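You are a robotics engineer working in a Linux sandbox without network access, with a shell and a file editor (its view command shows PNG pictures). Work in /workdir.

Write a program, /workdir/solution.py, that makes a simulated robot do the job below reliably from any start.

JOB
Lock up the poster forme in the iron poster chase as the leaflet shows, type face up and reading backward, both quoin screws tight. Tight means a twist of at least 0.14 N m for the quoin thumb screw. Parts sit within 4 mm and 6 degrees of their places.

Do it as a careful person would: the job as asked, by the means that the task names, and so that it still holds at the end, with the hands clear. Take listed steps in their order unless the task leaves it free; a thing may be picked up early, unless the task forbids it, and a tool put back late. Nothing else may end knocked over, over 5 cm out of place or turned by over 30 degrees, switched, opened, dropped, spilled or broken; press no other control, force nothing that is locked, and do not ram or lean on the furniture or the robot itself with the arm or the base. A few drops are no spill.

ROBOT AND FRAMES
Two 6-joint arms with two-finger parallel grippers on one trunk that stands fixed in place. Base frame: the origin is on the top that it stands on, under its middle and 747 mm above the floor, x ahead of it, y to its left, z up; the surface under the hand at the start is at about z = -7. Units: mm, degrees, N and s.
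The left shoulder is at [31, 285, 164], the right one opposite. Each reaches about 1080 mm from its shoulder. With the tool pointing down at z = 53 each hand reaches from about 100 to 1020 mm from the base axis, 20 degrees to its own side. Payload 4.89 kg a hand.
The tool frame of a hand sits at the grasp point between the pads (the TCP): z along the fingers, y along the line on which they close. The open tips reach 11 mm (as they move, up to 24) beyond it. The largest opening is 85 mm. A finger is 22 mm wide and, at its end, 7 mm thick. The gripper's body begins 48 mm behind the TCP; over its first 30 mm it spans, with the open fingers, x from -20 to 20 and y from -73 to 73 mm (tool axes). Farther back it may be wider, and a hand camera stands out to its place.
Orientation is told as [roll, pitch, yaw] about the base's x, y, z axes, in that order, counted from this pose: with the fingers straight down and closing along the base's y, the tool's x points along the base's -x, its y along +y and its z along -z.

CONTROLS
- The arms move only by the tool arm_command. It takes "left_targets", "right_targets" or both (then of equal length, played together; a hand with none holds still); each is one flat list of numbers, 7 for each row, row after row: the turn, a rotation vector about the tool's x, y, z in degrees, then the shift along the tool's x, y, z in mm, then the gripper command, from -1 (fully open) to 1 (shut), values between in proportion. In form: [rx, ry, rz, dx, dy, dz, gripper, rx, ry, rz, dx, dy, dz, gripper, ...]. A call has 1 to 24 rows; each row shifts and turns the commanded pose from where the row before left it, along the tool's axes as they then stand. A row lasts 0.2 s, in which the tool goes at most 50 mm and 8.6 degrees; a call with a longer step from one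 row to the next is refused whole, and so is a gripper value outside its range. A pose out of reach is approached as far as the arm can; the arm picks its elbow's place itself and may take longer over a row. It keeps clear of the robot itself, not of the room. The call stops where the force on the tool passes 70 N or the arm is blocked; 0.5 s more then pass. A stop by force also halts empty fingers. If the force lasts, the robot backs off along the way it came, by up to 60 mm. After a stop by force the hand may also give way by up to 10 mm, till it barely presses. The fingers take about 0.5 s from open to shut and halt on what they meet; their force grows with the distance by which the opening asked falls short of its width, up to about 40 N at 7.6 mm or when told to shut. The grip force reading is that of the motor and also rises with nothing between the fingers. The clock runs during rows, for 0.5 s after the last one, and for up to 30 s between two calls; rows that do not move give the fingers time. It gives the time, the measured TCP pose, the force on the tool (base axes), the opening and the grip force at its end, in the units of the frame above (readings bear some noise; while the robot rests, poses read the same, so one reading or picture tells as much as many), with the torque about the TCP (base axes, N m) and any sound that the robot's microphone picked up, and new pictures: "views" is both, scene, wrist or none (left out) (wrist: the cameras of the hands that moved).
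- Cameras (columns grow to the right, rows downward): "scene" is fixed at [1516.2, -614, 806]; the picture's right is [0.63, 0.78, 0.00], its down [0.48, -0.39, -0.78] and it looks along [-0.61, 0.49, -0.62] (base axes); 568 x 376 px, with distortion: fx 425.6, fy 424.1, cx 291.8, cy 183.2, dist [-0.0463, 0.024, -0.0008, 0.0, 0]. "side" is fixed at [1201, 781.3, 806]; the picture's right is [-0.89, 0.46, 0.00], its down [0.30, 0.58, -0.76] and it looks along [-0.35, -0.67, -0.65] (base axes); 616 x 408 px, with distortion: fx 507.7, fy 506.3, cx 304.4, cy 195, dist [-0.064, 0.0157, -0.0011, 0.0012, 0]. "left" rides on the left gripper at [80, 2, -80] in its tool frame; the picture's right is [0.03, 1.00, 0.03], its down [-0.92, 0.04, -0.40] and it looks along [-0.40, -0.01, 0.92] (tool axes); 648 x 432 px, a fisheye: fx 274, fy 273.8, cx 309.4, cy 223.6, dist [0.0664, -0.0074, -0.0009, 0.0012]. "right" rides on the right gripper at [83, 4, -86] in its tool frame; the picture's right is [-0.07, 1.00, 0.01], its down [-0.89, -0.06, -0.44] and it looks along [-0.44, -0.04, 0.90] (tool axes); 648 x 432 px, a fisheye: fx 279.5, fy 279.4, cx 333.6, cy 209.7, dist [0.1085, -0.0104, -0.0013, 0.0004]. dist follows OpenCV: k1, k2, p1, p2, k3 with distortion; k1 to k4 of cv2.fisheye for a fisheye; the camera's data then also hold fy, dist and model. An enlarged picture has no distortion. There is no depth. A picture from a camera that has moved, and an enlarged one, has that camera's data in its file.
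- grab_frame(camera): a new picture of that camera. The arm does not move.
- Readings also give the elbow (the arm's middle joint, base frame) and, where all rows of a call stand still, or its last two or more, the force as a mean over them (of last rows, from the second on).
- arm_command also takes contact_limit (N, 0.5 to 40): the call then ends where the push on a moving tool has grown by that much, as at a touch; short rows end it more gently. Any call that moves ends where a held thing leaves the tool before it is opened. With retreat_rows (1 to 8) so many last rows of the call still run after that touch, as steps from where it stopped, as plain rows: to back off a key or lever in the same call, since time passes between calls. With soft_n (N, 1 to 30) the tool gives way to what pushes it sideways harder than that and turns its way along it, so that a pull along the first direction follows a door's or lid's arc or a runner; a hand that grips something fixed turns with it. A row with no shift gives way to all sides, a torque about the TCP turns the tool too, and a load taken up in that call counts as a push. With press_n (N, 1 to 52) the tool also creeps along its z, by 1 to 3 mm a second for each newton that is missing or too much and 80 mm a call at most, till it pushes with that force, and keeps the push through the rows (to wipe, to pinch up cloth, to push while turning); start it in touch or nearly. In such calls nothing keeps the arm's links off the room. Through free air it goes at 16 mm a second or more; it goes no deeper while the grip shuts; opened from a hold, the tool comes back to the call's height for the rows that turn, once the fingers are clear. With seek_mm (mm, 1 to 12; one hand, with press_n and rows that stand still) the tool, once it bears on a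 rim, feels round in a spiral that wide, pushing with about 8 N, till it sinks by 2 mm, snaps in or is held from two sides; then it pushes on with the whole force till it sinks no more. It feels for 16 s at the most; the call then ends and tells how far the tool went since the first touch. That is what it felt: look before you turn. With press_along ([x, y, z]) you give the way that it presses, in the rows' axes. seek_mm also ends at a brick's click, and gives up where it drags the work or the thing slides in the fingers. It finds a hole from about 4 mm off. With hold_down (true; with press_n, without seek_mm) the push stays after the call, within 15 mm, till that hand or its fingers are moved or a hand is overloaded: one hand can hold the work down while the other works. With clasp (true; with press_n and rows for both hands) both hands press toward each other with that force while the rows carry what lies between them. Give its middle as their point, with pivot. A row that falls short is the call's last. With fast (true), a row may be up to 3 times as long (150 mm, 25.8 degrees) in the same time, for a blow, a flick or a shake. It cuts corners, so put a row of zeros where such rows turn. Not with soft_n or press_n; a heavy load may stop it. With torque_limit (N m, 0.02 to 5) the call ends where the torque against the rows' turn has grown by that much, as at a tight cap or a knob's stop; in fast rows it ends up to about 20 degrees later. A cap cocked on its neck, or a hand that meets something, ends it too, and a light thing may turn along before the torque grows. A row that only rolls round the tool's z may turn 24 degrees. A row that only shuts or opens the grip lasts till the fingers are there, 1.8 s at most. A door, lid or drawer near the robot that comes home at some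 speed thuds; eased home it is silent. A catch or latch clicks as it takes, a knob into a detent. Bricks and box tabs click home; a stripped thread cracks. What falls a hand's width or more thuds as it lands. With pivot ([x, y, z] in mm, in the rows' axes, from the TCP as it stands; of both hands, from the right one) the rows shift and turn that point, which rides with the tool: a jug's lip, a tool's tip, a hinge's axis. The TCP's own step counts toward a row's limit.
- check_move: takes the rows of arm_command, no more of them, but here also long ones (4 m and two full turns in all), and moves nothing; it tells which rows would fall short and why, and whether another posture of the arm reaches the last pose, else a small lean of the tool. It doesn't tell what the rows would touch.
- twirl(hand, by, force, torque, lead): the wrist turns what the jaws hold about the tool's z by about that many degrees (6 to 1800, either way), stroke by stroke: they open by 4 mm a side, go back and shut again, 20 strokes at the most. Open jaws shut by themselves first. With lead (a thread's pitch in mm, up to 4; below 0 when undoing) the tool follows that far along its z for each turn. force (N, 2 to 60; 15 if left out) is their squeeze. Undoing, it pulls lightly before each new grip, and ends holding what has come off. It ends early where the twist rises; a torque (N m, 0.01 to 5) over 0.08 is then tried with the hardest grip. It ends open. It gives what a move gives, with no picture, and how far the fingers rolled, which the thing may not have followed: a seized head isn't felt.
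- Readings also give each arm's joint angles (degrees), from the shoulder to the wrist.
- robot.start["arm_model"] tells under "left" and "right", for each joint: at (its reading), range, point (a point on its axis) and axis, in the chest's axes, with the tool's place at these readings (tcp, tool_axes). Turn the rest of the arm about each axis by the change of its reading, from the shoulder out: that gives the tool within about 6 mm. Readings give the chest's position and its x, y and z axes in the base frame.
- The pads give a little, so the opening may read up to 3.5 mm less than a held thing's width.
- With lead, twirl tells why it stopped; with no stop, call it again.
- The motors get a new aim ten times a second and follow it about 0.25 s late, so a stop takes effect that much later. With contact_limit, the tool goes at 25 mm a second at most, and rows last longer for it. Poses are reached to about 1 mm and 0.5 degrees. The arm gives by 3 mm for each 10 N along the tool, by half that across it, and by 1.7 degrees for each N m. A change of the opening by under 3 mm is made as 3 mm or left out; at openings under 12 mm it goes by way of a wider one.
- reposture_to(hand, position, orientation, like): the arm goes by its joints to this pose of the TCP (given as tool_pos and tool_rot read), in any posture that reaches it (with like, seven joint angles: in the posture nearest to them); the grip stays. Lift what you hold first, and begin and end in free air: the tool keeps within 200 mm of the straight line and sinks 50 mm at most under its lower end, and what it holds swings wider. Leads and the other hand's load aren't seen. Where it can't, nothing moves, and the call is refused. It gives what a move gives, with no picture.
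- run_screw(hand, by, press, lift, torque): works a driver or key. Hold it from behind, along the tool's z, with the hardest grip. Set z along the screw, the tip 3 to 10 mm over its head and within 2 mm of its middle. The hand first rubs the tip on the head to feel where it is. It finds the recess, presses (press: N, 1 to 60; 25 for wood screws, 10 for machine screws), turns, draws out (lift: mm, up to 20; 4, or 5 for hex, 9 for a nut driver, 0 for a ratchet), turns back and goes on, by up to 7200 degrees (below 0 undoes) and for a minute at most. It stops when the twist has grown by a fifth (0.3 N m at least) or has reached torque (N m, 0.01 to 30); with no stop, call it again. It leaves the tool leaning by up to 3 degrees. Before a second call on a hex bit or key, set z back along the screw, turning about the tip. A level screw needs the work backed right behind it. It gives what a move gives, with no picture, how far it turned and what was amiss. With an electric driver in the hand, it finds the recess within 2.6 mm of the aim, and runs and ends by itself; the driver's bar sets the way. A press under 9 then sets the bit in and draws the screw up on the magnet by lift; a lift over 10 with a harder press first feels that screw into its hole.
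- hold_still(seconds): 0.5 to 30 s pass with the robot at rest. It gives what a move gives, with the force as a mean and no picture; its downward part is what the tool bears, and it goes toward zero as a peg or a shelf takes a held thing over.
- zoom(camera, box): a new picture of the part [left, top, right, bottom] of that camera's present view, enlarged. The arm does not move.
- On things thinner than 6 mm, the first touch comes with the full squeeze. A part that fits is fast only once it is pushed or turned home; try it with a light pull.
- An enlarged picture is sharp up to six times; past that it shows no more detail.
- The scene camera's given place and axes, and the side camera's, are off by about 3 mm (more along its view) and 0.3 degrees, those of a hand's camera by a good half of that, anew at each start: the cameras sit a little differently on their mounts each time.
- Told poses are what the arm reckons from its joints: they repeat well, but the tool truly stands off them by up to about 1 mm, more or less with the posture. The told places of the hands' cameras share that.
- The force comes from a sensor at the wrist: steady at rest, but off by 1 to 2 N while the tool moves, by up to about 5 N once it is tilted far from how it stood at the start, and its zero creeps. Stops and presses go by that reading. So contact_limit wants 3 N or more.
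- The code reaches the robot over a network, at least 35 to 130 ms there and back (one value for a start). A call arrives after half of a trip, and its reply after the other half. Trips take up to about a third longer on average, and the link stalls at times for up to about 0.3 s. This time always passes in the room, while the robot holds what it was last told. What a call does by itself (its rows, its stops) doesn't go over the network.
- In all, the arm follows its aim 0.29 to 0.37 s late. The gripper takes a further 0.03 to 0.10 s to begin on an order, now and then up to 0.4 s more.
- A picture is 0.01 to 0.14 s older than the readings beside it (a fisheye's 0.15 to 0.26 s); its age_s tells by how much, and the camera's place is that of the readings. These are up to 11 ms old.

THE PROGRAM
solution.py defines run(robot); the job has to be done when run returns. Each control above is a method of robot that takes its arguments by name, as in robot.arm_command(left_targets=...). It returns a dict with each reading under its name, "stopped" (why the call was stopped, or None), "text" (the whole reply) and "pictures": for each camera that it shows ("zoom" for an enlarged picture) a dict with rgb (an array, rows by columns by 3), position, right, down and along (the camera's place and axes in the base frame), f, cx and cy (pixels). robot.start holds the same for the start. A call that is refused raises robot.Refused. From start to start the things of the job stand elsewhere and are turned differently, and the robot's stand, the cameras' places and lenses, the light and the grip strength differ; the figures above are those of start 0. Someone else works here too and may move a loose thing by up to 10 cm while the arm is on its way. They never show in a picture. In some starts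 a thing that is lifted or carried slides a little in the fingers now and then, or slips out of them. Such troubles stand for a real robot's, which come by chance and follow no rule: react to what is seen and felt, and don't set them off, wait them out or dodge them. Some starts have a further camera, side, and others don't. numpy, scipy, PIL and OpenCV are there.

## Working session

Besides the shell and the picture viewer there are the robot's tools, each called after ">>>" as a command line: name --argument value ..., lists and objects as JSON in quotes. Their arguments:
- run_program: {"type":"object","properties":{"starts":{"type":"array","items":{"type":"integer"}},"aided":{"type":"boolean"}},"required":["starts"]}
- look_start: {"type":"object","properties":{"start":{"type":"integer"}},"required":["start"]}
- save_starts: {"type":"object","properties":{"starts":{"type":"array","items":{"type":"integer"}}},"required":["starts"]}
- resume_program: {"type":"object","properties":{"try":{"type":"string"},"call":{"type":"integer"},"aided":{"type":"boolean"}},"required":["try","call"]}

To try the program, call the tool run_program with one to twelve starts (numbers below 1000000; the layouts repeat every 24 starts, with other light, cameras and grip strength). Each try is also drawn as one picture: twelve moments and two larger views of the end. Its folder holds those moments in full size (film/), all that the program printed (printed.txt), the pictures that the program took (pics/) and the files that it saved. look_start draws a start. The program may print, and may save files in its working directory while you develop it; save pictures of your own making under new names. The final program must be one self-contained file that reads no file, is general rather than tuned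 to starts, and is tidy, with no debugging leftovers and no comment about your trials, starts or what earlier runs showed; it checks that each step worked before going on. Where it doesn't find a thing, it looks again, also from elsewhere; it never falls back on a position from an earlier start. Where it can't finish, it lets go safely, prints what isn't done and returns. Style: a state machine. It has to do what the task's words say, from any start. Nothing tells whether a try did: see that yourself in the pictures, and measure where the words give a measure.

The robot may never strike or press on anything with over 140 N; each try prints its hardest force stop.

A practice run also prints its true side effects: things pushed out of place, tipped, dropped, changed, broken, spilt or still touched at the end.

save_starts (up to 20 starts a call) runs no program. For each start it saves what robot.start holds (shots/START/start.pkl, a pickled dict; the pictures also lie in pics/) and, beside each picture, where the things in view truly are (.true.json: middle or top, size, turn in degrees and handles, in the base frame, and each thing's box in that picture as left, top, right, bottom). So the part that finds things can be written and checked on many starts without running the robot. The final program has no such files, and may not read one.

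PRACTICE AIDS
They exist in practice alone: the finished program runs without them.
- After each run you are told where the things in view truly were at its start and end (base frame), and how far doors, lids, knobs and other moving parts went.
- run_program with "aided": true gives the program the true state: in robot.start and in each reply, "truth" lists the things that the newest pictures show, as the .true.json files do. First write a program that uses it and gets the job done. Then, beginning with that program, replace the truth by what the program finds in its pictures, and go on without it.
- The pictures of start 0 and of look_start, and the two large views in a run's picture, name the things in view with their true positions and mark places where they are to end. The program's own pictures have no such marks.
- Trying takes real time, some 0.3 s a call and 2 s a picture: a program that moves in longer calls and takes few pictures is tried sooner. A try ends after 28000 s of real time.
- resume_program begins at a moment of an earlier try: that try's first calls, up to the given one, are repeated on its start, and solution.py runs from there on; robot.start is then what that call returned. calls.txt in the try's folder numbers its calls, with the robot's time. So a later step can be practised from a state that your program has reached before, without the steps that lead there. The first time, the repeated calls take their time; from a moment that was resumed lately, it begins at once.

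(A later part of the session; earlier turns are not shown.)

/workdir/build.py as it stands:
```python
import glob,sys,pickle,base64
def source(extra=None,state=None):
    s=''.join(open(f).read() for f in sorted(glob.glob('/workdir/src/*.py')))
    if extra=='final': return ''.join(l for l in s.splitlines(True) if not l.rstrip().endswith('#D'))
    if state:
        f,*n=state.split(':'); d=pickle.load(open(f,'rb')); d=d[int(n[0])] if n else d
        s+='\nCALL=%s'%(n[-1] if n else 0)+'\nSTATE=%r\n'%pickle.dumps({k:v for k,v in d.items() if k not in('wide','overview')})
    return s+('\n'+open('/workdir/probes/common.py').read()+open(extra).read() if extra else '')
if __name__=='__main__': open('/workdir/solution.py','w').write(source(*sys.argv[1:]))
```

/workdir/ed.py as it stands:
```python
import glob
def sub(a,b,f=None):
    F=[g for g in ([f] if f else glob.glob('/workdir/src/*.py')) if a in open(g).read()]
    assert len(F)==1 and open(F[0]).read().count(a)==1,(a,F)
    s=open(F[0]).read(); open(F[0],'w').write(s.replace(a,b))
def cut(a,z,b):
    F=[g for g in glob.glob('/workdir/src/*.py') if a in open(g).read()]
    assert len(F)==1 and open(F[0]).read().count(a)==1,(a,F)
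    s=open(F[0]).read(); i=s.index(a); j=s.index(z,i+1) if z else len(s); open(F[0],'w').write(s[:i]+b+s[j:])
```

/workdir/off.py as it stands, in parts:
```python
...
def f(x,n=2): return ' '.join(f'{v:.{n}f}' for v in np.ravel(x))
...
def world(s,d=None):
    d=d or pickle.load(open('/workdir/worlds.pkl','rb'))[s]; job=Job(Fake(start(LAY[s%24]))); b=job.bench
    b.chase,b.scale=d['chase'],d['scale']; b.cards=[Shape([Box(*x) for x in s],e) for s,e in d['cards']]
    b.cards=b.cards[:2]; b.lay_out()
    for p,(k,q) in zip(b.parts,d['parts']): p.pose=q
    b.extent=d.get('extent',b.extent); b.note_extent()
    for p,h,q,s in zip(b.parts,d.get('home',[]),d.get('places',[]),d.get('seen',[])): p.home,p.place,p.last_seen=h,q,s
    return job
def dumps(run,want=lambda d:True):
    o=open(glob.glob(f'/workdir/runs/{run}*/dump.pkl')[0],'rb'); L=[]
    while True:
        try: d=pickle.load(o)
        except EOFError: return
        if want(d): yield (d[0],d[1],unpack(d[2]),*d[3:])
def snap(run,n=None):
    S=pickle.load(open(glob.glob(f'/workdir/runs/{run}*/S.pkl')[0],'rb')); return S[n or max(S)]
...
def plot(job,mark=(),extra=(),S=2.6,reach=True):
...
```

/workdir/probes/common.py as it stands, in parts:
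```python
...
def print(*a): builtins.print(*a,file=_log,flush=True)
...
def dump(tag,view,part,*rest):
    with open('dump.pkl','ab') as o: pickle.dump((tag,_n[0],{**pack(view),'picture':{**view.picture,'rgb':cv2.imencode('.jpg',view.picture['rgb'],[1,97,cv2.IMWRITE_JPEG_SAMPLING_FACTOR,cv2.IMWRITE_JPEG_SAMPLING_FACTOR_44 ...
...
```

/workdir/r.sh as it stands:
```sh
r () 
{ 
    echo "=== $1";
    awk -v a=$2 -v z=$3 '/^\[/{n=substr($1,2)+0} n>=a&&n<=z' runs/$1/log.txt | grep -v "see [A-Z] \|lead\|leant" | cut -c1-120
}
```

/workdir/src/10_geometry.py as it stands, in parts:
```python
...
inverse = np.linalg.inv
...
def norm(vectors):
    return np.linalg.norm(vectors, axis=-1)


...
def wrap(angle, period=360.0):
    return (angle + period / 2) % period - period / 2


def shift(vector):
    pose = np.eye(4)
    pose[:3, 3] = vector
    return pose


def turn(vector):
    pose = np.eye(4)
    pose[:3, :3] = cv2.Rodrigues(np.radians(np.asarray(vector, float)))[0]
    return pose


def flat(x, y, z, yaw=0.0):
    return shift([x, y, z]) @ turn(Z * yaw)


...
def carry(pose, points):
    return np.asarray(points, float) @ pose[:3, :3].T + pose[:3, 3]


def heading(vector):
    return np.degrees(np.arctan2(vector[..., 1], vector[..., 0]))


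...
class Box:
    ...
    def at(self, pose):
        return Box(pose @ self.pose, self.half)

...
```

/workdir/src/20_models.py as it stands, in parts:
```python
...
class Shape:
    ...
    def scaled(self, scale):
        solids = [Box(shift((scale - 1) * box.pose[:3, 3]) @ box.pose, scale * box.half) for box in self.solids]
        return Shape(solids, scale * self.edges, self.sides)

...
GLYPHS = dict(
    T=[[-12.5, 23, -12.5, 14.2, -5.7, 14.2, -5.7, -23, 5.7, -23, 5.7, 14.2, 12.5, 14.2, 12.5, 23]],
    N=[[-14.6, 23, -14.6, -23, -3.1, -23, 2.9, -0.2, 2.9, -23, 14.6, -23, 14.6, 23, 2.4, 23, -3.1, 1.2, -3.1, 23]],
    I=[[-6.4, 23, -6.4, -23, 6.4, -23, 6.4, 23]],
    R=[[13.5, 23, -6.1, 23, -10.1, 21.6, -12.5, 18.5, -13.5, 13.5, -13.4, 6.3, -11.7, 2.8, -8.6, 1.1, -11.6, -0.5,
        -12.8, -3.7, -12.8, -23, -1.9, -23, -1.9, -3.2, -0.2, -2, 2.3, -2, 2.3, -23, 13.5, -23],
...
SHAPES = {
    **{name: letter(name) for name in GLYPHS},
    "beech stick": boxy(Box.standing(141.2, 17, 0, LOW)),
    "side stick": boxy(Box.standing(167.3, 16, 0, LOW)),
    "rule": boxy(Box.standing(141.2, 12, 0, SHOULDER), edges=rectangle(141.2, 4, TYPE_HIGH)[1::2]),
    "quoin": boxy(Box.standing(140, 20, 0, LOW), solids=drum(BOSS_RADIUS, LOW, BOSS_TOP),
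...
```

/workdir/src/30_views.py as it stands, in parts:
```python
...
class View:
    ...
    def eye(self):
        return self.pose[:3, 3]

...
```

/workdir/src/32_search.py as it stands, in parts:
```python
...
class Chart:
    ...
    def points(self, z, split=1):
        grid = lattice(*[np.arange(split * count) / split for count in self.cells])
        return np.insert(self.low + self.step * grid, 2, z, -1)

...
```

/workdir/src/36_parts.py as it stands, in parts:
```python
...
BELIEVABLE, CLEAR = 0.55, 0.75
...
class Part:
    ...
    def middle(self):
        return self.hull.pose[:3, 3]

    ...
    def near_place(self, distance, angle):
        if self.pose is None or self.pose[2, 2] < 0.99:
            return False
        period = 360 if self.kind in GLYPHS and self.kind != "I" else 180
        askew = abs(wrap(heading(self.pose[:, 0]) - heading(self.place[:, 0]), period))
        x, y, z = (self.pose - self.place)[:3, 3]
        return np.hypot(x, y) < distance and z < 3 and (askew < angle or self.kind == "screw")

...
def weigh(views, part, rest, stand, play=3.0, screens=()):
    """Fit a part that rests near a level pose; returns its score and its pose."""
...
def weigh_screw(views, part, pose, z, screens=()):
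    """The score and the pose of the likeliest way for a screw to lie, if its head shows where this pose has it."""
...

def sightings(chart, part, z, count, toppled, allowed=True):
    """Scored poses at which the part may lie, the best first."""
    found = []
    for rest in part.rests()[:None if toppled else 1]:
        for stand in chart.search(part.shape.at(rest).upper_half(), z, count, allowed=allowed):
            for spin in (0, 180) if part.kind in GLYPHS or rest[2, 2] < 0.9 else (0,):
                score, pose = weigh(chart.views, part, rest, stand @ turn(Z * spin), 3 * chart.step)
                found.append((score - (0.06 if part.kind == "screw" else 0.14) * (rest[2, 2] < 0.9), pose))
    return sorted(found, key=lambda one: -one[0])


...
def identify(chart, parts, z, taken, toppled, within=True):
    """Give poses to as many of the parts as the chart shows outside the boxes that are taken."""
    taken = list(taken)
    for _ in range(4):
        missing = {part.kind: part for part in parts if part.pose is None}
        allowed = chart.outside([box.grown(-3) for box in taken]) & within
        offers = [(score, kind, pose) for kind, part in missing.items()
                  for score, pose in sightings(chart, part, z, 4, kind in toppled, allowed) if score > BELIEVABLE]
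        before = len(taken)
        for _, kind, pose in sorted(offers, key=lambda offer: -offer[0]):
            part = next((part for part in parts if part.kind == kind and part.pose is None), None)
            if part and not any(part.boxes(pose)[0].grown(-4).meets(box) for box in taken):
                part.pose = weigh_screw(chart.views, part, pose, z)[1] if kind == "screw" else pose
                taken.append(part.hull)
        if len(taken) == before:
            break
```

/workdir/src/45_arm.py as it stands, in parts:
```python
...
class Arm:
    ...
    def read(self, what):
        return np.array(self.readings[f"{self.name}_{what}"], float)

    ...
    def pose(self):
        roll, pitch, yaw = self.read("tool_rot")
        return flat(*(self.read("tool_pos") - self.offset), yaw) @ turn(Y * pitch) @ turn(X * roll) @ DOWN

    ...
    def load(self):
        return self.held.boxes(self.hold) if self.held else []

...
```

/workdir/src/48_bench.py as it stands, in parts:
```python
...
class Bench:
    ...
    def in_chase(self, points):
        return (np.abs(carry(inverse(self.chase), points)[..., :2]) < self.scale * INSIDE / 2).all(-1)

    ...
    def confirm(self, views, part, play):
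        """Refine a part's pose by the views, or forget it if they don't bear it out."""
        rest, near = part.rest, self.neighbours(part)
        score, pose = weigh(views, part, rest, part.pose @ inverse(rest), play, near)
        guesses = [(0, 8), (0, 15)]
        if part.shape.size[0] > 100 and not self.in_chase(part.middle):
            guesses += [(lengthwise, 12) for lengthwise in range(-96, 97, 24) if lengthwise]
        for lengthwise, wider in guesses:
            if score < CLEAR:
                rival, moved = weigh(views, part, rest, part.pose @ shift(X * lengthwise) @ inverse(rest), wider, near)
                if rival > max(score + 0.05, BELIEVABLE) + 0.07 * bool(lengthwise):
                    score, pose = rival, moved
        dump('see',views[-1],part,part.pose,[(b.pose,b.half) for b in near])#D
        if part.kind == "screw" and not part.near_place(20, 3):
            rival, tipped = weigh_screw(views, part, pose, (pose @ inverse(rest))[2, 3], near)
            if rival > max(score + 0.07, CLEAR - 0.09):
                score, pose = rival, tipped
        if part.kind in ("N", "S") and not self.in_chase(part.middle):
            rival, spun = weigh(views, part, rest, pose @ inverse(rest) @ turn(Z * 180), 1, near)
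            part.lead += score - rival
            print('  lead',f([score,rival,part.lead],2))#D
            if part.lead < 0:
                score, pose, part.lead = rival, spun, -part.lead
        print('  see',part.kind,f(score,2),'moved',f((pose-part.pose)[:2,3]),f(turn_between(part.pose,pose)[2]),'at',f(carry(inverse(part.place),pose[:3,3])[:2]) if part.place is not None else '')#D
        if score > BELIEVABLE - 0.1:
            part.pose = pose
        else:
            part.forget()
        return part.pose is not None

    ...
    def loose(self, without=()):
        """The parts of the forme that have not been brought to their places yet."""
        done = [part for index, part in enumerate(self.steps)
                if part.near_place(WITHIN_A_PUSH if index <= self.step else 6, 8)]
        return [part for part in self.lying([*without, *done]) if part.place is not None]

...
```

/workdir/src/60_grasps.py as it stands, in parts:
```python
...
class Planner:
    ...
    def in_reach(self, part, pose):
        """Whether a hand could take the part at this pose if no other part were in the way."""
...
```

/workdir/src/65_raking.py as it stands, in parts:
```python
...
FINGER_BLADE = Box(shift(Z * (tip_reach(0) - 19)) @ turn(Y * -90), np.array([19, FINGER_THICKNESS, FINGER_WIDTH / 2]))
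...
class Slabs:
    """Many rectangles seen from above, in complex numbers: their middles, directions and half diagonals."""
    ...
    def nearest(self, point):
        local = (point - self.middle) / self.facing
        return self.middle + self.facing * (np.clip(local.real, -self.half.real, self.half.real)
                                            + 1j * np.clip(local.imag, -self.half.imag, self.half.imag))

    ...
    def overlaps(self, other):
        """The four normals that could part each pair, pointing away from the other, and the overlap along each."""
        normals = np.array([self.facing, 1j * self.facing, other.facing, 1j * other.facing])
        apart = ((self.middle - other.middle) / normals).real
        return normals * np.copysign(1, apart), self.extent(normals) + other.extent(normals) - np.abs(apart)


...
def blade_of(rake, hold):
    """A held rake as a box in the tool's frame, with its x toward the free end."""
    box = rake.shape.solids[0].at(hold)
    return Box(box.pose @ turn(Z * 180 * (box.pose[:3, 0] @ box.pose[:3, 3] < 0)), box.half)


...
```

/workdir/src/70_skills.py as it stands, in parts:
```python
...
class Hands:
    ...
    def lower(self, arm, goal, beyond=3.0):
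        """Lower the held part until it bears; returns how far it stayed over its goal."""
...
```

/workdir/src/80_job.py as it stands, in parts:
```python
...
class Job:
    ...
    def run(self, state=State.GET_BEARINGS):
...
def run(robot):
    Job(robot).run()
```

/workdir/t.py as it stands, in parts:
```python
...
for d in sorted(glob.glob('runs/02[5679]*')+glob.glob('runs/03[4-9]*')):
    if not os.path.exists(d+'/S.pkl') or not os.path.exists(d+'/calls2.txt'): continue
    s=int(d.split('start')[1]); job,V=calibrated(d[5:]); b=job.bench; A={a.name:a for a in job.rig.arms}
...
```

```bash
cd /workdir && cat > t1.py <<'E'
from off import *
from multiprocessing import Pool
cv2.setNumThreads(1)
def one(run):
    b=world(int(run.split('start')[1]),snap(run)).bench; out=[]
    L={p.kind:p for p in b.parts if p.kind in GLYPHS}
    for d in dumps(run,lambda d:d[0]=='see' and d[3] in GLYPHS):
        v,k,T=d[2],d[3],d[4]; near=[Box(*x) for x in d[5]]
        if T[2,2]<.9: continue
        s,T=weigh([v],L[k],np.eye(4),T,5,near)
        R={o:max(weigh([v],L[o],np.eye(4),T@turn(Z*a),2,near)[0] for a in (0,180)) for o in L if o!=k and (o in 'SALE')==(k in 'SALE')}
        R[k.lower()]=weigh([v],L[k],np.eye(4),T@turn(Z*180),2,near)[0]
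        out.append((run,d[1],k,bool(b.in_chase(T[:3,3])),s,R))
    return out
with Pool(2) as P: O=sum(P.map(one,[os.path.basename(g) for g in glob.glob('runs/035*')]),[])
pickle.dump(O,open('v/conf.pkl','wb'))
for k in GLYPHS:
    A=[o for o in O if o[2]==k and o[4]>.45 and not(o[0].endswith('172') and o[1]>512 and k in 'EL')]
    print(k,len(A),f(np.percentile([o[4] for o in A],[2,10,50])),{r:f(np.percentile([o[5][r]-o[4] for o in A],[50,98,100])) for r in A[0][5]})
for o in O:
    if o[0].endswith('172') and o[1]>512 and o[2] in 'EL': print(o[1:4],f(o[4]),{r:f(x) for r,x in o[5].items()})
E
OMP_NUM_THREADS=1 OPENBLAS_NUM_THREADS=1 python t1.py
```

```text
T 66 0.74 0.77 0.83 {'N': '-0.76 -0.58 -0.53', 'I': '-0.35 -0.26 -0.23', 'R': '-0.59 -0.47 -0.46', 'P': '-0.59 -0.48 -0.47', 't': '-0.19 -0.11 -0.10'}
N 79 0.57 0.67 0.78 {'T': '-0.56 -0.35 -0.20', 'I': '-0.38 -0.19 -0.16', 'R': '-0.23 -0.14 -0.14', 'P': '-0.35 -0.23 -0.16', 'n': '-0.04 0.08 0.13'}
I 70 0.60 0.67 0.76 {'T': '-0.41 -0.23 -0.20', 'N': '-0.79 -0.49 -0.43', 'R': '-0.75 -0.47 -0.44', 'P': '-0.69 -0.49 -0.48', 'i': '-0.00 0.02 0.03'}
R 66 0.59 0.68 0.81 {'T': '-0.52 -0.36 -0.33', 'N': '-0.23 -0.09 -0.06', 'I': '-0.42 -0.21 -0.13', 'P': '-0.28 -0.10 -0.06', 'r': '-0.19 -0.08 -0.07'}
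P 73 0.61 0.66 0.82 {'T': '-0.55 -0.45 -0.42', 'N': '-0.43 -0.30 -0.29', 'I': '-0.44 -0.30 -0.30', 'R': '-0.30 -0.15 -0.13', 'p': '-0.47 -0.37 -0.36'}
E 74 0.64 0.67 0.80 {'L': '-0.22 -0.08 -0.05', 'A': '-0.49 -0.36 -0.35', 'S': '-0.48 -0.33 -0.31', 'e': '-0.46 -0.38 -0.33'}
L 72 0.58 0.65 0.77 {'E': '-0.28 -0.14 -0.14', 'A': '-0.60 -0.35 -0.32', 'S': '-0.56 -0.33 -0.24', 'l': '-0.82 -0.57 -0.55'}
A 89 0.62 0.69 0.77 {'E': '-0.50 -0.35 -0.32', 'L': '-0.56 -0.39 -0.34', 'S': '-0.49 -0.34 -0.31', 'a': '-0.36 -0.25 -0.23'}
S 78 0.71 0.73 0.80 {'E': '-0.45 -0.36 -0.34', 'L': '-0.49 -0.36 -0.36', 'A': '-0.46 -0.34 -0.29', 's': '-0.16 -0.10 -0.10'}
(532, 'E', False) -0.55 {'L': '-0.51', 'A': '-0.48', 'S': '-0.56', 'e': '-0.58'}
(539, 'L', False) 0.68 {'E': '0.81', 'A': '0.37', 'S': '0.41', 'l': '0.26'}
(542, 'E', False) 0.43 {'L': '0.77', 'A': '0.14', 'S': '0.17', 'e': '-0.01'}
(549, 'L', False) 0.68 {'E': '0.83', 'A': '0.35', 'S': '0.45', 'l': '0.24'}
(552, 'E', False) 0.43 {'L': '0.70', 'A': '0.22', 'S': '0.23', 'e': '0.18'}
(559, 'L', False) 0.64 {'E': '0.81', 'A': '0.30', 'S': '0.39', 'l': '0.20'}
(562, 'E', False) 0.28 {'L': '0.67', 'A': '0.13', 'S': '0.09', 'e': '-0.16'}
(569, 'L', False) 0.71 {'E': '0.86', 'A': '0.33', 'S': '0.44', 'l': '0.28'}
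(573, 'L', False) 0.72 {'E': '0.90', 'A': '0.46', 'S': '0.43', 'l': '0.31'}
(577, 'E', False) 0.47 {'L': '0.83', 'A': '0.14', 'S': '0.23', 'e': '0.19'}
(601, 'E', True) 0.49 {'L': '0.82', 'A': '0.05', 'S': '0.03', 'e': '0.17'}
(610, 'E', True) 0.41 {'L': '0.55', 'A': '0.03', 'S': '0.31', 'e': '0.08'}
(619, 'L', False) 0.57 {'E': '0.72', 'A': '0.26', 'S': '0.30', 'l': '0.11'}
(640, 'L', True) 0.59 {'E': '0.76', 'A': '0.26', 'S': '0.33', 'l': '0.21'}
(651, 'L', True) 0.58 {'E': '0.77', 'A': '0.35', 'S': '0.39', 'l': '0.17'}
(847, 'E', True) 0.62 {'L': '0.85', 'A': '0.06', 'S': '0.26', 'e': '-0.01'}
(847, 'L', True) 0.62 {'E': '0.82', 'A': '0.44', 'S': '0.49', 'l': '0.25'}
```

```bash
cd /workdir && grep -c "look_alike" src/36_parts.py; cat > e.py <<'E'
from ed import *
sub('''def sightings(chart''','''def look_alike(views, part, pose, score, parts, screens=()):
    """The letter, if any, that suits the views better than this one at its pose; it is given that spot."""
    if part.kind not in GLYPHS or pose[2, 2] < 0.99:
        return None
    fits = [(*weigh(views, other, np.eye(4), pose @ turn(Z * spin), 2, screens), other)
            for other in parts if other.kind in GLYPHS and other is not part for spin in (0, 180)]
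    rival, found, other = max(fits, key=first)
    if rival < max(score + 0.05, BELIEVABLE + 0.1):
        return None
    other.pose, other.home = found, False
    print('  look-alike',part.kind,other.kind,f([score,rival],2))#D
    return other


def sightings(chart''')
sub('''        for _, kind, pose in sorted(offers, key=lambda offer: -offer[0]):''','''        for score, kind, pose in sorted(offers, key=first, reverse=True):''')
sub('''                part.pose = weigh_screw(chart.views, part, pose, z)[1] if kind == "screw" else pose
                taken.append(part.hull)''','''                other = look_alike(chart.views, part, pose, score, parts)
                if not other:
                    part.pose = weigh_screw(chart.views, part, pose, z)[1] if kind == "screw" else pose
                taken.append((other or part).hull)''')
sub('''        if score > BELIEVABLE - 0.1:
            part.pose = pose''','''        if not look_alike(views, part, pose, score, self.parts, near) and score > BELIEVABLE - 0.1:
            part.pose = pose''')
E
python e.py; source r.sh; r 035_start175 200 660 | grep -v "hold \|grip \|pushed\|slid\|lowered"
```

```text
0
=== 035_start175
[218] PUSH R t 360.9
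[227] PLAN P t 375.8
  P right 365 11 stage
[249] PLAN P t 407.8
  P right 35 9 in
[275] PUSH P t 441.2
[286] PLAN rule t 458.1
  rule left 478 52 stage
  see rule -0.07 moved 2.9 -0.1 4.7 at 244.3 -57.2
Setback: the rule is not where it was.
[290] RECOVER rule t 469.6
[291] SEARCH rule t 471.5
  see quoin 0.90 moved 0.2 -0.1 0.2 at 99.5 -153.2
  see screw 0.89 moved 0.2 0.6 0.0 at 403.9 73.8
  see screw 0.86 moved 0.6 -0.1 0.0 at 244.6 -96.4
  found 785 141 -8 98 1.00
[297] PLAN rule t 482.4
  rule right 429 35 stage
  see rule 0.77 moved 0.4 1.4 0.0 at 246.1 9.5
[320] PLAN rule t 525.7
  rule right 22 0 in
  see rule 0.82 moved -0.3 -1.1 -0.1 at 16.8 -36.3
  see rule 0.85 moved -0.1 0.2 0.1 at 1.1 -15.7
[344] PUSH rule t 555.1
  see rule 0.70 moved 0.7 -1.0 -0.2 at 0.2 -0.7
[353] RAKE E t 571.8
  side stick left 463 96 stage
  see side stick 0.83 moved -0.8 -0.2 -0.0 at -35.8 -464.9
[374] RAKE E t 616.3
  side stick right -82 0 rake
  see side stick 0.84 moved -0.5 -0.5 0.1 at -25.3 -177.5
[385] RAKE None t 641.6
  swept quoin right side stick 70 144 err -0.4 1.0 -0.4 to 1053 -162 -163
[398] SEARCH quoin t 664.0
  found 1085 -148 -8 -152 1.00
[404] RAKE None t 677.6
  swept quoin right side stick 30 144 err 0.7 -0.7 -0.4 to 1084 -276 180
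[417] SEARCH quoin t 702.6
  found 1125 -254 -8 -138 1.00
[423] RAKE None t 712.9
[434] RAKE E t 738.6
[434] PLAN E t 738.6
  E right 18 0 in
[460] PUSH E t 780.4
[469] RAKE L t 795.0
[469] PLAN L t 795.0
  L right 339 11 stage
[489] PLAN L t 825.9
  L right 17 0 in
[513] PUSH L t 861.5
[524] RAKE A t 879.4
[524] PLAN A t 879.4
  A right 40 0 in
[548] PUSH A t 914.4
[559] RAKE S t 931.4
[559] PLAN S t 931.4
  S right 17 0 in
[584] PUSH S t 966.8
[595] RAKE beech stick t 984.5
Setback: the quoin is out of reach.
[595] RECOVER beech stick t 984.5
[595] RAKE beech stick t 984.5
Setback: the quoin is out of reach.
[595] RECOVER beech stick t 984.5
[595] RAKE beech stick t 984.5
Setback: the quoin is out of reach.
[595] LEAVE beech stick t 984.5
Not done: the beech stick is not in its place; the side stick is not in its place; the quoin is not in its place; the qu
```

```bash
cd /workdir && cat > pl.py <<'E'
from off import *
ims=[]
for a in sys.argv[1:]:
    run,*n=a.split(':'); job=world(int(run.split('start')[1]),snap(run,int(n[0]) if n else None)); b=job.bench
    b.step=next((i for i,p in enumerate(b.steps) if not p.near_place(6,6)),0)
    im=plot(job,[p for p in b.loose() if not job.planner.in_reach(p,p.pose)]); cv2.putText(im,a,(5,15),0,.5,(0,0,0),1); ims.append(im)
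while len(ims)%2: ims.append(ims[0]*0)
cv2.imwrite('v/a.png',np.vstack([np.hstack(ims[i:i+2]) for i in range(0,len(ims),2)]))
E
grep "^\[" runs/035_start188/log.txt | sed -n '3,5p'; OMP_NUM_THREADS=1 python pl.py 035_start175 035_start188 035_start176
```

```text
[46] SURVEY None t 75.4
[56] PLAN beech stick t 100.2
[76] PLAN beech stick t 150.8
```

View /workdir/v/a.png

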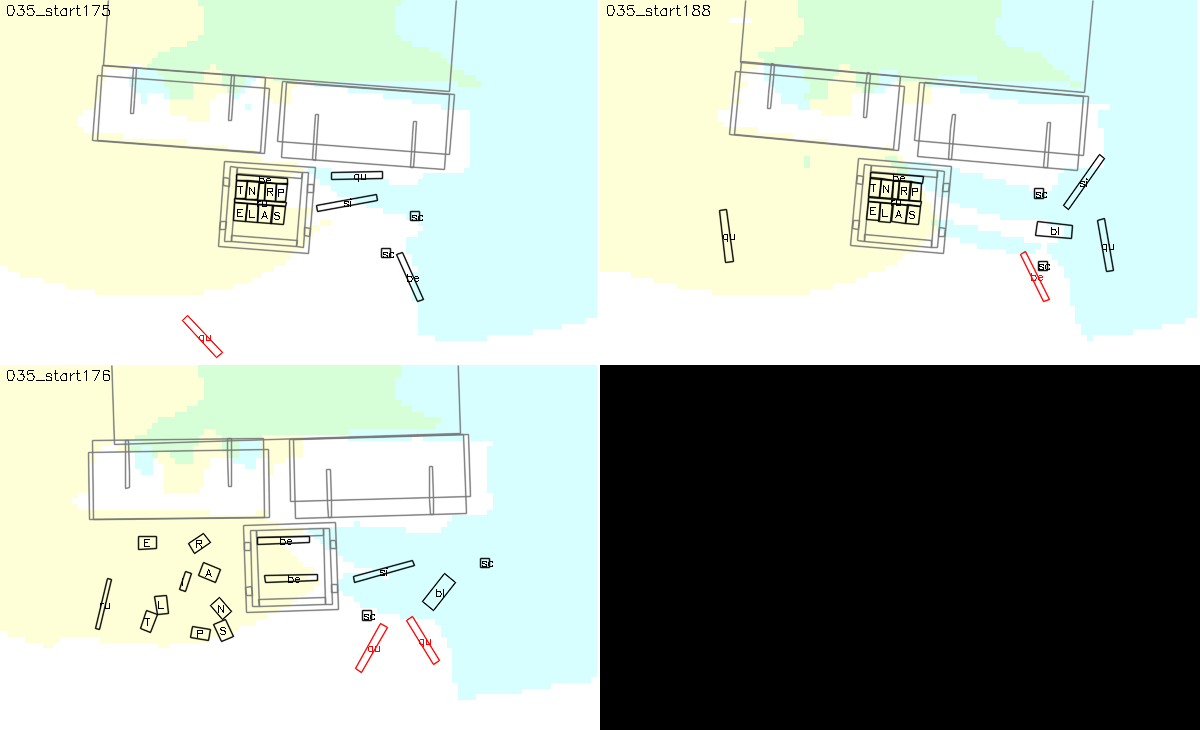

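```bash
cd /workdir && cat > t_sw.py <<'E'
from off import *
import re
out=[]
for g in sorted(glob.glob('runs/02[5-9]*')+glob.glob('runs/03*')):
    run=os.path.basename(g)
    if not os.path.exists(g+'/dump.pkl') or not os.path.exists(g+'/S.pkl'): continue
    L=open(g+'/log.txt').read().split('\n')
    if not any('swept' in l for l in L): continue
    S=pickle.load(open(g+'/S.pkl','rb')); keys=sorted(S)
    C={int(l.split()[0]):l.split() for l in open(g+'/calls2.txt') if l[0].isdigit()}
    o=open(g+'/dump.pkl','rb'); D=[]
    while True:
        try: d=pickle.load(o); D.append((d[0],d[1],d[2]['tool'],*d[3:]))
        except EOFError: break
    marks=[(i,int(l[1:l.index(']')])) for i,l in enumerate(L) if l.startswith('[')]
    for i,l in enumerate(L):
        if not l.startswith('  swept'): continue
        m=re.match(r'  swept (.*) (left|right) (.*?) (-?\d+) (\d+) err .* to (.*)',l)
        a=max(n for j,n in marks if j<i); after=[n for j,n in marks if j>i]
        if len(after)<2: continue
        z,z2=after[:2]; kind,armn,rake=m[1],m[2],m[3]
        if z not in S or z2 not in S or a not in S: continue
        idx=[k for k,(kk,q) in enumerate(S[z]['parts']) if q is None and kk==kind]
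        if len(idx)!=1 or S[z2]['parts'][idx[0]][1] is None: continue
        end=S[z2]['parts'][idx[0]][1]; see=[d for d in D if d[0]=='see' and a<d[1]<=z and d[3]==kind]
        p0=see[-1][4] if see else S[a]['parts'][idx[0]][1]
        hold=[d for d in D if d[0]=='hold' and a<d[1]<=z]
        if rake!='None' and not hold or not see: continue
        offs=S[a]['arms'][armn=='left'][1]
        H=inverse(shift(-offs)@hold[-1][2])@hold[-1][4]@hold[-1][5] if rake!='None' else None
        pos=lambda n:np.array(C[n][3:6],float)
        T=see[-1][2].copy(); T[:3,3]=pos(z-3); way=pos(z-2)-pos(z-3)
        out.append(dict(run=run,n=a,kind=kind,rake=rake,scale=S[a]['scale'],top=S[a]['chase'][2,3]-12*S[a]['scale'],p0=p0,end=end,hold=H,start=T,way=way,pred=np.array(m[6].split(),float),L=float(m[5])))
pickle.dump(out,open('sweeps.pkl','wb')); print(len(out))
for k in ('stick','rule','quoin','screw','letter'):
    A=[o for o in out if (k in o['kind'] or k=='letter' and len(o['kind'])==1)]
    e=[norm(o['end'][:2,3]-o['pred'][:2]) for o in A]; r=[abs(wrap(heading(o['end'][:,0])-o['pred'][2],180)) for o in A]
    print(k,len(A),f(np.percentile(e,[25,50,75,90]),0),'|',f(np.percentile(r,[25,50,75,90]),0), f(np.percentile([norm(o['way'])-o['L'] for o in A],[0,10,50,100]),0))
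E
OMP_NUM_THREADS=1 python t_sw.py
```

```text
168
stick 29 3 11 26 38 | 4 8 12 24 -120 -119 -119 0
rule 8 10 18 27 35 | 4 11 17 32 -120 -120 -118 1
quoin 38 4 13 29 53 | 4 9 18 28 -120 -119 -1 1
screw 19 7 11 16 21 | 16 28 39 55 -119 -24 -0 1
letter 74 3 6 17 38 | 2 8 31 50 -120 -119 -0 1
```

```bash
cd /workdir && python - <<'E'
s=open('t_sw.py').read()
s=s.replace("T=see[-1][2].copy(); T[:3,3]=pos(z-3); way=pos(z-2)-pos(z-3)","k=z-3-(abs(pos(z-4)[2]-pos(z-2)[2])<4); T=see[-1][2].copy(); T[:3,3]=pos(k); way=pos(z-2)-pos(k)")
open('t_sw.py','w').write(s)
E
OMP_NUM_THREADS=1 python t_sw.py; cat > t_sw2.py <<'E'
from off import *
O=[o for o in pickle.load(open('sweeps.pkl','rb')) if abs(o['p0'][2]@o['end'][2]-o['p0'][2,3]*o['end'][2,3])>.95 and norm(o['way'])>10]
def setup(o):
    part=Part(o['kind'],SHAPES[o['kind']].scaled(o['scale']),o['p0']); stand=part.pose@inverse(part.rest)
    half=np.ptp(carry(part.rest,part.shape.points),axis=0)[:2]@[.5,.5j]
    blade=blade_of(Part(o['rake'],SHAPES[o['rake']].scaled(o['scale'])),o['hold']) if o['hold'] is not None else FINGER_BLADE
    B=blade.at(o['start']); yaw=heading(o['way']); F=inverse(flat(*part.middle[:2],o['top'],yaw)); B=B.at(F)
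    side=heading(np.cross(B.pose[:3,1],Z)); P=carry(turn(Z*-side),B.points(2)); low=P[:,2].min(); P=P[P[:,2]<17,:2]
    if not len(P): return None
    c,h=[(P.max(0)+s*P.min(0))@[.5,.5j] for s in (1,-1)]; fc=np.exp(1j*np.radians(side))
    e=Part(o['kind'],part.shape,o['end']); m=carry(F,e.middle)[:2]@[1,1j]; t=wrap(heading((e.pose@inverse(e.rest))[:,0])-heading(stand[:,0]),180)
    return np.exp(1j*np.radians(heading(stand[:,0])-yaw)),half,fc*c,fc,h,norm(o['way']),m,t,low
R=[(o,setup(o)) for o in O]; O=[o for o,r in R if r]; A=np.array([r for o,r in R if r]).T
kinds=np.array(['letter' if len(o['kind'])==1 else 'screw' if o['kind']=='screw' else 'long' for o in O])
def sim(friction,share,err=0,off=0):
    slabs,blades=Slabs(0*A[0],A[0].copy(),A[1]),Slabs(A[2]+err,A[3],A[4]); each=np.arange(len(O)); inertia=np.abs(slabs.half)**2*share
    for _ in range(100):
        blades.middle=blades.middle+A[5].real/100
        normals,depths=slabs.overlaps(blades); side=depths.argmin(0)
        normal,depth=normals[side,each],np.maximum(depths.min(0),0)
        corner=np.where(side<2,blades.nearest(1e4*normal),slabs.nearest(-1e4*normal))
        swing=1j*(slabs.nearest(blades.nearest(corner))-slabs.middle)
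        force=1-swing*swing.real/(inertia+np.abs(swing)**2)
        force=normal*np.exp(1j*np.clip(np.angle(force/normal),-friction,friction))
        spin=(force*swing.conj()).real/inertia
        amount=depth/((force+swing*spin)/normal).real
        slabs.middle,slabs.facing=slabs.middle+amount*force,slabs.facing*np.exp(1j*amount*spin)
    return slabs.middle,np.angle(slabs.facing,deg=True)
if __name__=='__main__':
  for share in (.2,.33,.5,.7,1,1.4):
    for fr in (.05,.15,.25,.33,.45,.6,.75):
        m,t=sim(fr,share); e=np.abs(m-A[6]); r=np.abs(wrap(t-A[7].real,180))
        print(share,fr,*[f'{k}: {f(np.percentile(e[kinds==k],[50,75,90]),0)} r {f(np.percentile(r[kinds==k],[50,90]),0)} |' for k in ('long','letter','screw')])
E
OMP_NUM_THREADS=1 python t_sw2.py
```

```text
0.2 0.05 long: 64 123 136 r 42 77 | letter: 10 113 130 r 49 79 | screw: 8 12 16 r 59 82 |
0.2 0.15 long: 63 123 135 r 42 77 | letter: 9 113 130 r 47 78 | screw: 10 13 19 r 59 80 |
0.2 0.25 long: 63 123 134 r 44 79 | letter: 9 113 130 r 43 78 | screw: 10 14 19 r 55 81 |
0.2 0.33 long: 62 123 134 r 44 79 | letter: 12 113 130 r 42 79 | screw: 10 15 21 r 57 82 |
0.2 0.45 long: 62 123 133 r 41 78 | letter: 17 113 130 r 42 78 | screw: 12 14 21 r 46 71 |
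0.2 0.6 long: 62 123 131 r 40 78 | letter: 19 113 130 r 39 79 | screw: 12 17 24 r 47 69 |
0.2 0.75 long: 62 122 129 r 39 79 | letter: 19 113 130 r 37 79 | screw: 11 17 24 r 47 69 |
0.33 0.05 long: 64 123 136 r 40 80 | letter: 9 113 130 r 42 79 | screw: 8 12 17 r 60 81 |
0.33 0.15 long: 63 123 135 r 41 80 | letter: 7 113 130 r 41 77 | screw: 10 13 19 r 60 82 |
0.33 0.25 long: 62 123 134 r 42 80 | letter: 7 113 130 r 38 78 | screw: 10 13 16 r 60 80 |
0.33 0.33 long: 62 123 133 r 43 80 | letter: 9 113 130 r 37 79 | screw: 11 14 21 r 60 80 |
0.33 0.45 long: 62 123 132 r 40 80 | letter: 15 113 130 r 37 79 | screw: 12 14 21 r 48 74 |
0.33 0.6 long: 62 123 130 r 39 79 | letter: 17 113 130 r 37 79 | screw: 11 15 21 r 46 74 |
0.33 0.75 long: 62 121 129 r 39 79 | letter: 18 113 130 r 37 79 | screw: 11 14 21 r 46 74 |
0.5 0.05 long: 64 123 136 r 41 80 | letter: 8 113 130 r 42 80 | screw: 9 12 18 r 60 86 |
0.5 0.15 long: 63 123 135 r 41 80 | letter: 7 113 130 r 35 78 | screw: 10 13 17 r 60 81 |
0.5 0.25 long: 62 123 134 r 42 80 | letter: 8 113 130 r 35 78 | screw: 10 13 21 r 60 81 |
0.5 0.33 long: 62 123 133 r 40 80 | letter: 8 113 130 r 36 79 | screw: 11 13 21 r 60 80 |
0.5 0.45 long: 62 123 131 r 40 80 | letter: 13 113 130 r 36 79 | screw: 11 13 21 r 52 71 |
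0.5 0.6 long: 62 122 130 r 40 80 | letter: 13 113 130 r 37 79 | screw: 11 13 21 r 49 71 |
0.5 0.75 long: 62 121 129 r 40 80 | letter: 12 113 130 r 37 79 | screw: 11 12 21 r 47 71 |
0.7 0.05 long: 64 123 136 r 39 79 | letter: 9 113 130 r 37 81 | screw: 9 12 17 r 60 87 |
0.7 0.15 long: 63 123 135 r 38 78 | letter: 6 113 130 r 35 81 | screw: 10 12 15 r 69 81 |
0.7 0.25 long: 62 123 134 r 39 78 | letter: 7 113 130 r 35 79 | screw: 10 13 19 r 62 81 |
0.7 0.33 long: 62 123 133 r 38 79 | letter: 8 113 130 r 35 79 | screw: 11 12 21 r 60 73 |
0.7 0.45 long: 62 123 131 r 38 79 | letter: 11 113 130 r 35 79 | screw: 11 12 21 r 60 69 |
0.7 0.6 long: 62 122 130 r 38 79 | letter: 13 113 130 r 35 79 | screw: 11 12 21 r 60 69 |
0.7 0.75 long: 62 120 129 r 38 79 | letter: 11 113 130 r 35 79 | screw: 11 12 21 r 60 69 |
1 0.05 long: 64 123 136 r 37 79 | letter: 7 113 130 r 37 77 | screw: 10 12 18 r 60 81 |
1 0.15 long: 63 123 135 r 37 79 | letter: 6 113 130 r 37 79 | screw: 10 11 14 r 67 85 |
1 0.25 long: 62 123 134 r 36 79 | letter: 8 113 130 r 37 79 | screw: 11 13 14 r 66 83 |
1 0.33 long: 62 123 133 r 37 79 | letter: 9 113 130 r 37 79 | screw: 11 13 14 r 66 82 |
1 0.45 long: 62 123 131 r 38 79 | letter: 12 113 130 r 37 79 | screw: 11 12 13 r 61 82 |
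1 0.6 long: 62 122 129 r 37 79 | letter: 12 113 130 r 35 79 | screw: 11 12 13 r 60 82 |
1 0.75 long: 62 120 129 r 37 79 | letter: 12 113 130 r 35 79 | screw: 11 12 13 r 60 82 |
1.4 0.05 long: 64 123 136 r 37 79 | letter: 8 113 130 r 42 77 | screw: 10 13 17 r 60 80 |
1.4 0.15 long: 63 123 135 r 36 79 | letter: 6 113 130 r 40 78 | screw: 10 12 13 r 64 77 |
1.4 0.25 long: 62 123 134 r 36 79 | letter: 8 113 130 r 37 78 | screw: 10 12 13 r 64 80 |
1.4 0.33 long: 62 123 133 r 35 79 | letter: 9 113 130 r 36 78 | screw: 10 12 13 r 63 80 |
1.4 0.45 long: 62 123 131 r 36 79 | letter: 11 113 130 r 35 78 | screw: 11 12 13 r 61 78 |
1.4 0.6 long: 62 121 129 r 36 79 | letter: 11 113 130 r 35 78 | screw: 11 12 13 r 61 77 |
1.4 0.75 long: 62 120 129 r 36 79 | letter: 11 113 130 r 35 78 | screw: 11 12 13 r 61 76 |Traceback (most recent call last):
  File "/workdir/t_sw.py", line 32, in <module>
    k=z-3-(abs(pos(z-4)[2]-pos(z-2)[2])<4); T=see[-1][2].copy(); T[:3,3]=pos(k); way=pos(z-2)-pos(k)
               ~~~^^^^^
  File "/workdir/t_sw.py", line 31, in <lambda>
    pos=lambda n:np.array(C[n][3:6],float)
                          ~^^^
KeyError: 255
```

```bash
cd /workdir && sed -i 's/k=z-3-(abs(pos(z-4)\[2\]-pos(z-2)\[2\])<4)/k=z-3-int(z-4 in C and abs(pos(z-4)[2]-pos(z-2)[2])<4)/' t_sw.py && OMP_NUM_THREADS=1 python t_sw.py && sed -i 's/(.2,.33,.5,.7,1,1.4)/(.33,.6,1)/; s/(.05,.15,.25,.33,.45,.6,.75)/(.1,.2,.33,.45,.6)/' t_sw2.py && OMP_NUM_THREADS=1 python t_sw2.py
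```

```text
168
stick 29 3 11 26 38 | 4 8 12 24 -72 -1 0 1
rule 8 10 18 27 35 | 4 11 17 32 -1 -1 0 1
quoin 38 4 13 29 53 | 4 9 18 28 -51 -1 -0 2
screw 19 7 11 16 21 | 16 28 39 55 -1 -1 -0 1
letter 74 3 6 17 38 | 2 8 31 50 -2 -1 0 1
0.33 0.1 long: 8 17 31 r 48 81 | letter: 7 19 38 r 38 78 | screw: 9 13 19 r 60 82 |
0.33 0.2 long: 10 21 32 r 52 82 | letter: 4 17 38 r 39 77 | screw: 10 13 17 r 60 82 |
0.33 0.33 long: 12 27 35 r 52 85 | letter: 6 21 39 r 36 78 | screw: 11 14 21 r 60 80 |
0.33 0.45 long: 13 28 44 r 53 85 | letter: 8 22 39 r 34 78 | screw: 12 14 21 r 48 74 |
0.33 0.6 long: 15 32 52 r 55 86 | letter: 10 23 39 r 36 78 | screw: 11 15 21 r 46 74 |
0.6 0.1 long: 5 12 25 r 43 80 | letter: 4 11 36 r 33 78 | screw: 10 13 18 r 60 85 |
0.6 0.2 long: 6 13 27 r 45 82 | letter: 5 11 33 r 30 78 | screw: 10 12 15 r 67 81 |
0.6 0.33 long: 9 22 32 r 48 83 | letter: 7 17 37 r 30 79 | screw: 11 13 21 r 60 75 |
0.6 0.45 long: 13 28 36 r 52 83 | letter: 9 18 39 r 31 79 | screw: 11 12 21 r 56 70 |
0.6 0.6 long: 17 33 50 r 54 83 | letter: 9 21 39 r 33 79 | screw: 11 12 21 r 54 70 |
1 0.1 long: 7 16 23 r 39 79 | letter: 4 8 20 r 34 78 | screw: 10 13 16 r 60 81 |
1 0.2 long: 8 11 27 r 39 80 | letter: 5 11 30 r 34 77 | screw: 10 11 13 r 66 79 |
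1 0.33 long: 11 21 29 r 41 81 | letter: 8 15 31 r 30 77 | screw: 11 13 14 r 66 82 |
1 0.45 long: 16 26 38 r 45 81 | letter: 8 18 37 r 30 77 | screw: 11 12 13 r 61 82 |
1 0.6 long: 18 31 46 r 47 81 | letter: 9 19 39 r 30 77 | screw: 11 12 13 r 60 82 |
```

```bash
cd /workdir && cat > t_sw3.py <<'E'
from t_sw2 import *
def sim4(friction,eps,share=1,err=0,n=72):
    slabs,blades=Slabs(0*A[0],A[0].copy(),A[1]),Slabs(A[2]+err,A[3],A[4]); each=np.arange(len(O)); h=slabs.half*share
    local=np.array([h,h.conj(),-h,-h.conj()]); w=np.full(local.shape,.25)
    for _ in range(n):
        blades.middle=blades.middle+A[5].real/n
        normals,depths=slabs.overlaps(blades); side=depths.argmin(0)
        normal,depth=normals[side,each],np.maximum(depths.min(0),0)
        corner=np.where(side<2,blades.nearest(1e4*normal),slabs.nearest(-1e4*normal))
        feet=slabs.middle+slabs.facing*local; c=(w*feet).sum(0); inertia=(w*np.abs(feet-c)**2).sum(0)
        swing=1j*(slabs.nearest(blades.nearest(corner))-c)
        force=1-swing*swing.real/(inertia+np.abs(swing)**2)
        force=normal*np.exp(1j*np.clip(np.angle(force/normal),-friction,friction))
        spin=(force*swing.conj()).real/inertia
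        amount=depth/((force+swing*spin)/normal).real
        r=np.exp(1j*amount*spin)
        slabs.middle,slabs.facing=c+(slabs.middle-c)*r+amount*force,slabs.facing*r
        v=np.abs(force+1j*spin*(feet-c)); w=1/(v/v.max(0)+eps); w/=w.sum(0)
    return slabs.middle,np.angle(slabs.facing/A[0],deg=True)
def rep(tag,m,t):
    e=np.abs(m-A[6]); r=np.abs(wrap(t-A[7].real,180))
    print(*tag,*[f'{k}: {f(np.percentile(e[kinds==k],[50,75,90]),0)} r {f(np.percentile(r[kinds==k],[50,75,90]),0)} |' for k in ('long','letter')])
if __name__=='__main__':
  for sh,fr in ((.33,.33),(.8,.15),(1,.1)):
    m,t=sim(fr,sh); rep(('ell',sh,fr),m,t-np.angle(A[0],deg=True))
  for eps in (.05,.2,.6):
    for fr in (0.05,.15,.25,.35,.5): rep((eps,fr),*sim4(fr,eps))
E
OMP_NUM_THREADS=1 python t_sw3.py
```

```text
ell 0.33 0.33 long: 12 27 35 r 9 15 28 | letter: 6 21 39 r 6 29 48 |
ell 0.8 0.15 long: 6 10 23 r 3 6 15 | letter: 4 9 34 r 3 8 21 |
ell 1 0.1 long: 7 16 23 r 4 7 18 | letter: 4 8 20 r 2 9 13 |
0.05 0.05 long: 7 17 25 r 3 8 18 | letter: 5 14 29 r 3 12 21 |
0.05 0.15 long: 6 12 25 r 3 8 20 | letter: 4 13 33 r 3 12 33 |
0.05 0.25 long: 8 20 32 r 5 12 21 | letter: 6 16 33 r 4 18 36 |
0.05 0.35 long: 9 25 34 r 5 11 26 | letter: 7 18 34 r 6 24 45 |
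0.05 0.5 long: 11 25 39 r 6 13 28 | letter: 9 19 37 r 5 24 45 |
0.2 0.05 long: 6 11 26 r 2 5 14 | letter: 4 13 28 r 2 11 19 |
0.2 0.15 long: 5 12 24 r 2 6 12 | letter: 4 12 33 r 2 11 28 |
0.2 0.25 long: 6 16 30 r 4 9 13 | letter: 6 15 32 r 4 16 33 |
0.2 0.35 long: 10 22 33 r 4 10 16 | letter: 7 18 34 r 5 22 44 |
0.2 0.5 long: 12 27 39 r 5 11 20 | letter: 9 18 37 r 5 21 44 |
0.6 0.05 long: 6 15 26 r 2 5 14 | letter: 4 11 21 r 2 9 17 |
0.6 0.15 long: 4 10 25 r 2 5 11 | letter: 4 10 33 r 2 10 24 |
0.6 0.25 long: 7 14 27 r 2 6 12 | letter: 6 14 30 r 3 14 32 |
0.6 0.35 long: 10 21 33 r 3 7 13 | letter: 7 17 34 r 5 17 42 |
0.6 0.5 long: 13 28 41 r 4 9 16 | letter: 9 18 37 r 6 18 42 |
```

```bash
cd /workdir && cat > t1.py <<'E'
from t_sw3 import *
for sh in (.7,.8,.9):
  for fr in (.08,.12,.16):
    m,t=sim(fr,sh); rep(('ell',sh,fr,f(np.abs(m-A[6])[kinds!='screw'].mean())),m,t-np.angle(A[0],deg=True))
for D in ([(0,.33,.33),(-2j,.33,.33),(2j,.33,.33),(0,.15,.33),(0,.55,.33)],[(0,.13,.85),(-2j,.13,.85),(2j,.13,.85),(0,.04,.85),(0,.33,.85)],[(0,.13,.85),(-2j,.05,.85),(2j,.05,.85),(2j,.3,.85),(-2j,.3,.85)]):
    M=np.array([sim(fr,sh,e)[0] for e,fr,sh in D]); k=kinds!='screw'
    dirs=np.exp(1j*np.radians(np.arange(0,360,30)))[:,None,None]
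    out=np.maximum(((A[6]/dirs).real[:,0]-(M/dirs).real.max(1)).max(0),0)
    print('outside',f(np.percentile(out[k],[50,75,90,95]),0),'spread',f(np.percentile(np.abs(M-M[0]).max(0)[k],[50,90]),0))
for i in np.argsort(-out)[:10]: print(O[i]['run'],O[i]['n'],O[i]['kind'],O[i]['rake'],f([out[i],A[5,i].real,A[8,i].real],0),np.round(M[0,i]),np.round(A[6,i]),np.round(A[4,i]),f(np.angle(A[3,i],deg=True),0))
E
OMP_NUM_THREADS=1 python t1.py
```

```text
ell 0.7 0.08 10.77 long: 5 15 26 r 2 6 16 | letter: 4 10 31 r 1 9 23 |
ell 0.7 0.12 10.19 long: 5 12 23 r 2 5 14 | letter: 3 9 35 r 1 9 24 |
ell 0.7 0.16 10.19 long: 5 10 25 r 2 6 13 | letter: 4 9 35 r 2 9 24 |
ell 0.8 0.08 10.75 long: 6 17 24 r 2 7 16 | letter: 4 9 28 r 2 9 16 |
ell 0.8 0.12 10.15 long: 5 13 23 r 3 6 15 | letter: 3 8 31 r 2 8 20 |
ell 0.8 0.16 10.36 long: 6 10 24 r 3 6 15 | letter: 4 9 35 r 3 10 21 |
ell 0.9 0.08 10.83 long: 6 18 23 r 3 7 19 | letter: 4 9 22 r 3 9 15 |
ell 0.9 0.12 10.27 long: 6 14 23 r 3 7 18 | letter: 4 8 29 r 3 8 16 |
ell 0.9 0.16 10.57 long: 6 11 23 r 3 7 16 | letter: 5 9 31 r 3 9 17 |
outside 4 14 31 39 spread 6 24
outside 1 4 18 24 spread 8 25
outside 1 4 17 24 spread 8 34
035_start172 500 L beech stick 112 129 4 (119+1j) (232+13j) (8+9j) 0
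034_start165 377 P side stick 82 96 13 (1-4j) (85-1j) (3+7j) 90
026_start78 295 quoin beech stick 62 79 3 (75+2j) (13+2j) (19+8j) 107
026_start72 262 I side stick 60 81 8 (13-18j) (70+15j) (14+8j) 107
035_start173 436 A side stick 59 111 4 (44+32j) (93-22j) (19+8j) -108
034_start162 359 beech stick quoin 29 145 5 (136-13j) (91-14j) (19+9j) -0
025_start6 262 quoin beech stick 25 45 5 (34-5j) (7-1j) (18+8j) 179
035_start186 369 beech stick side stick 25 72 4 (63-2j) (88+2j) (11+8j) 90
026_start78 280 quoin beech stick 23 97 6 (54+16j) (33-5j) (16+8j) 108
025_start6 276 quoin beech stick 22 50 4 (42-1j) (19-2j) (19+8j) -180
```

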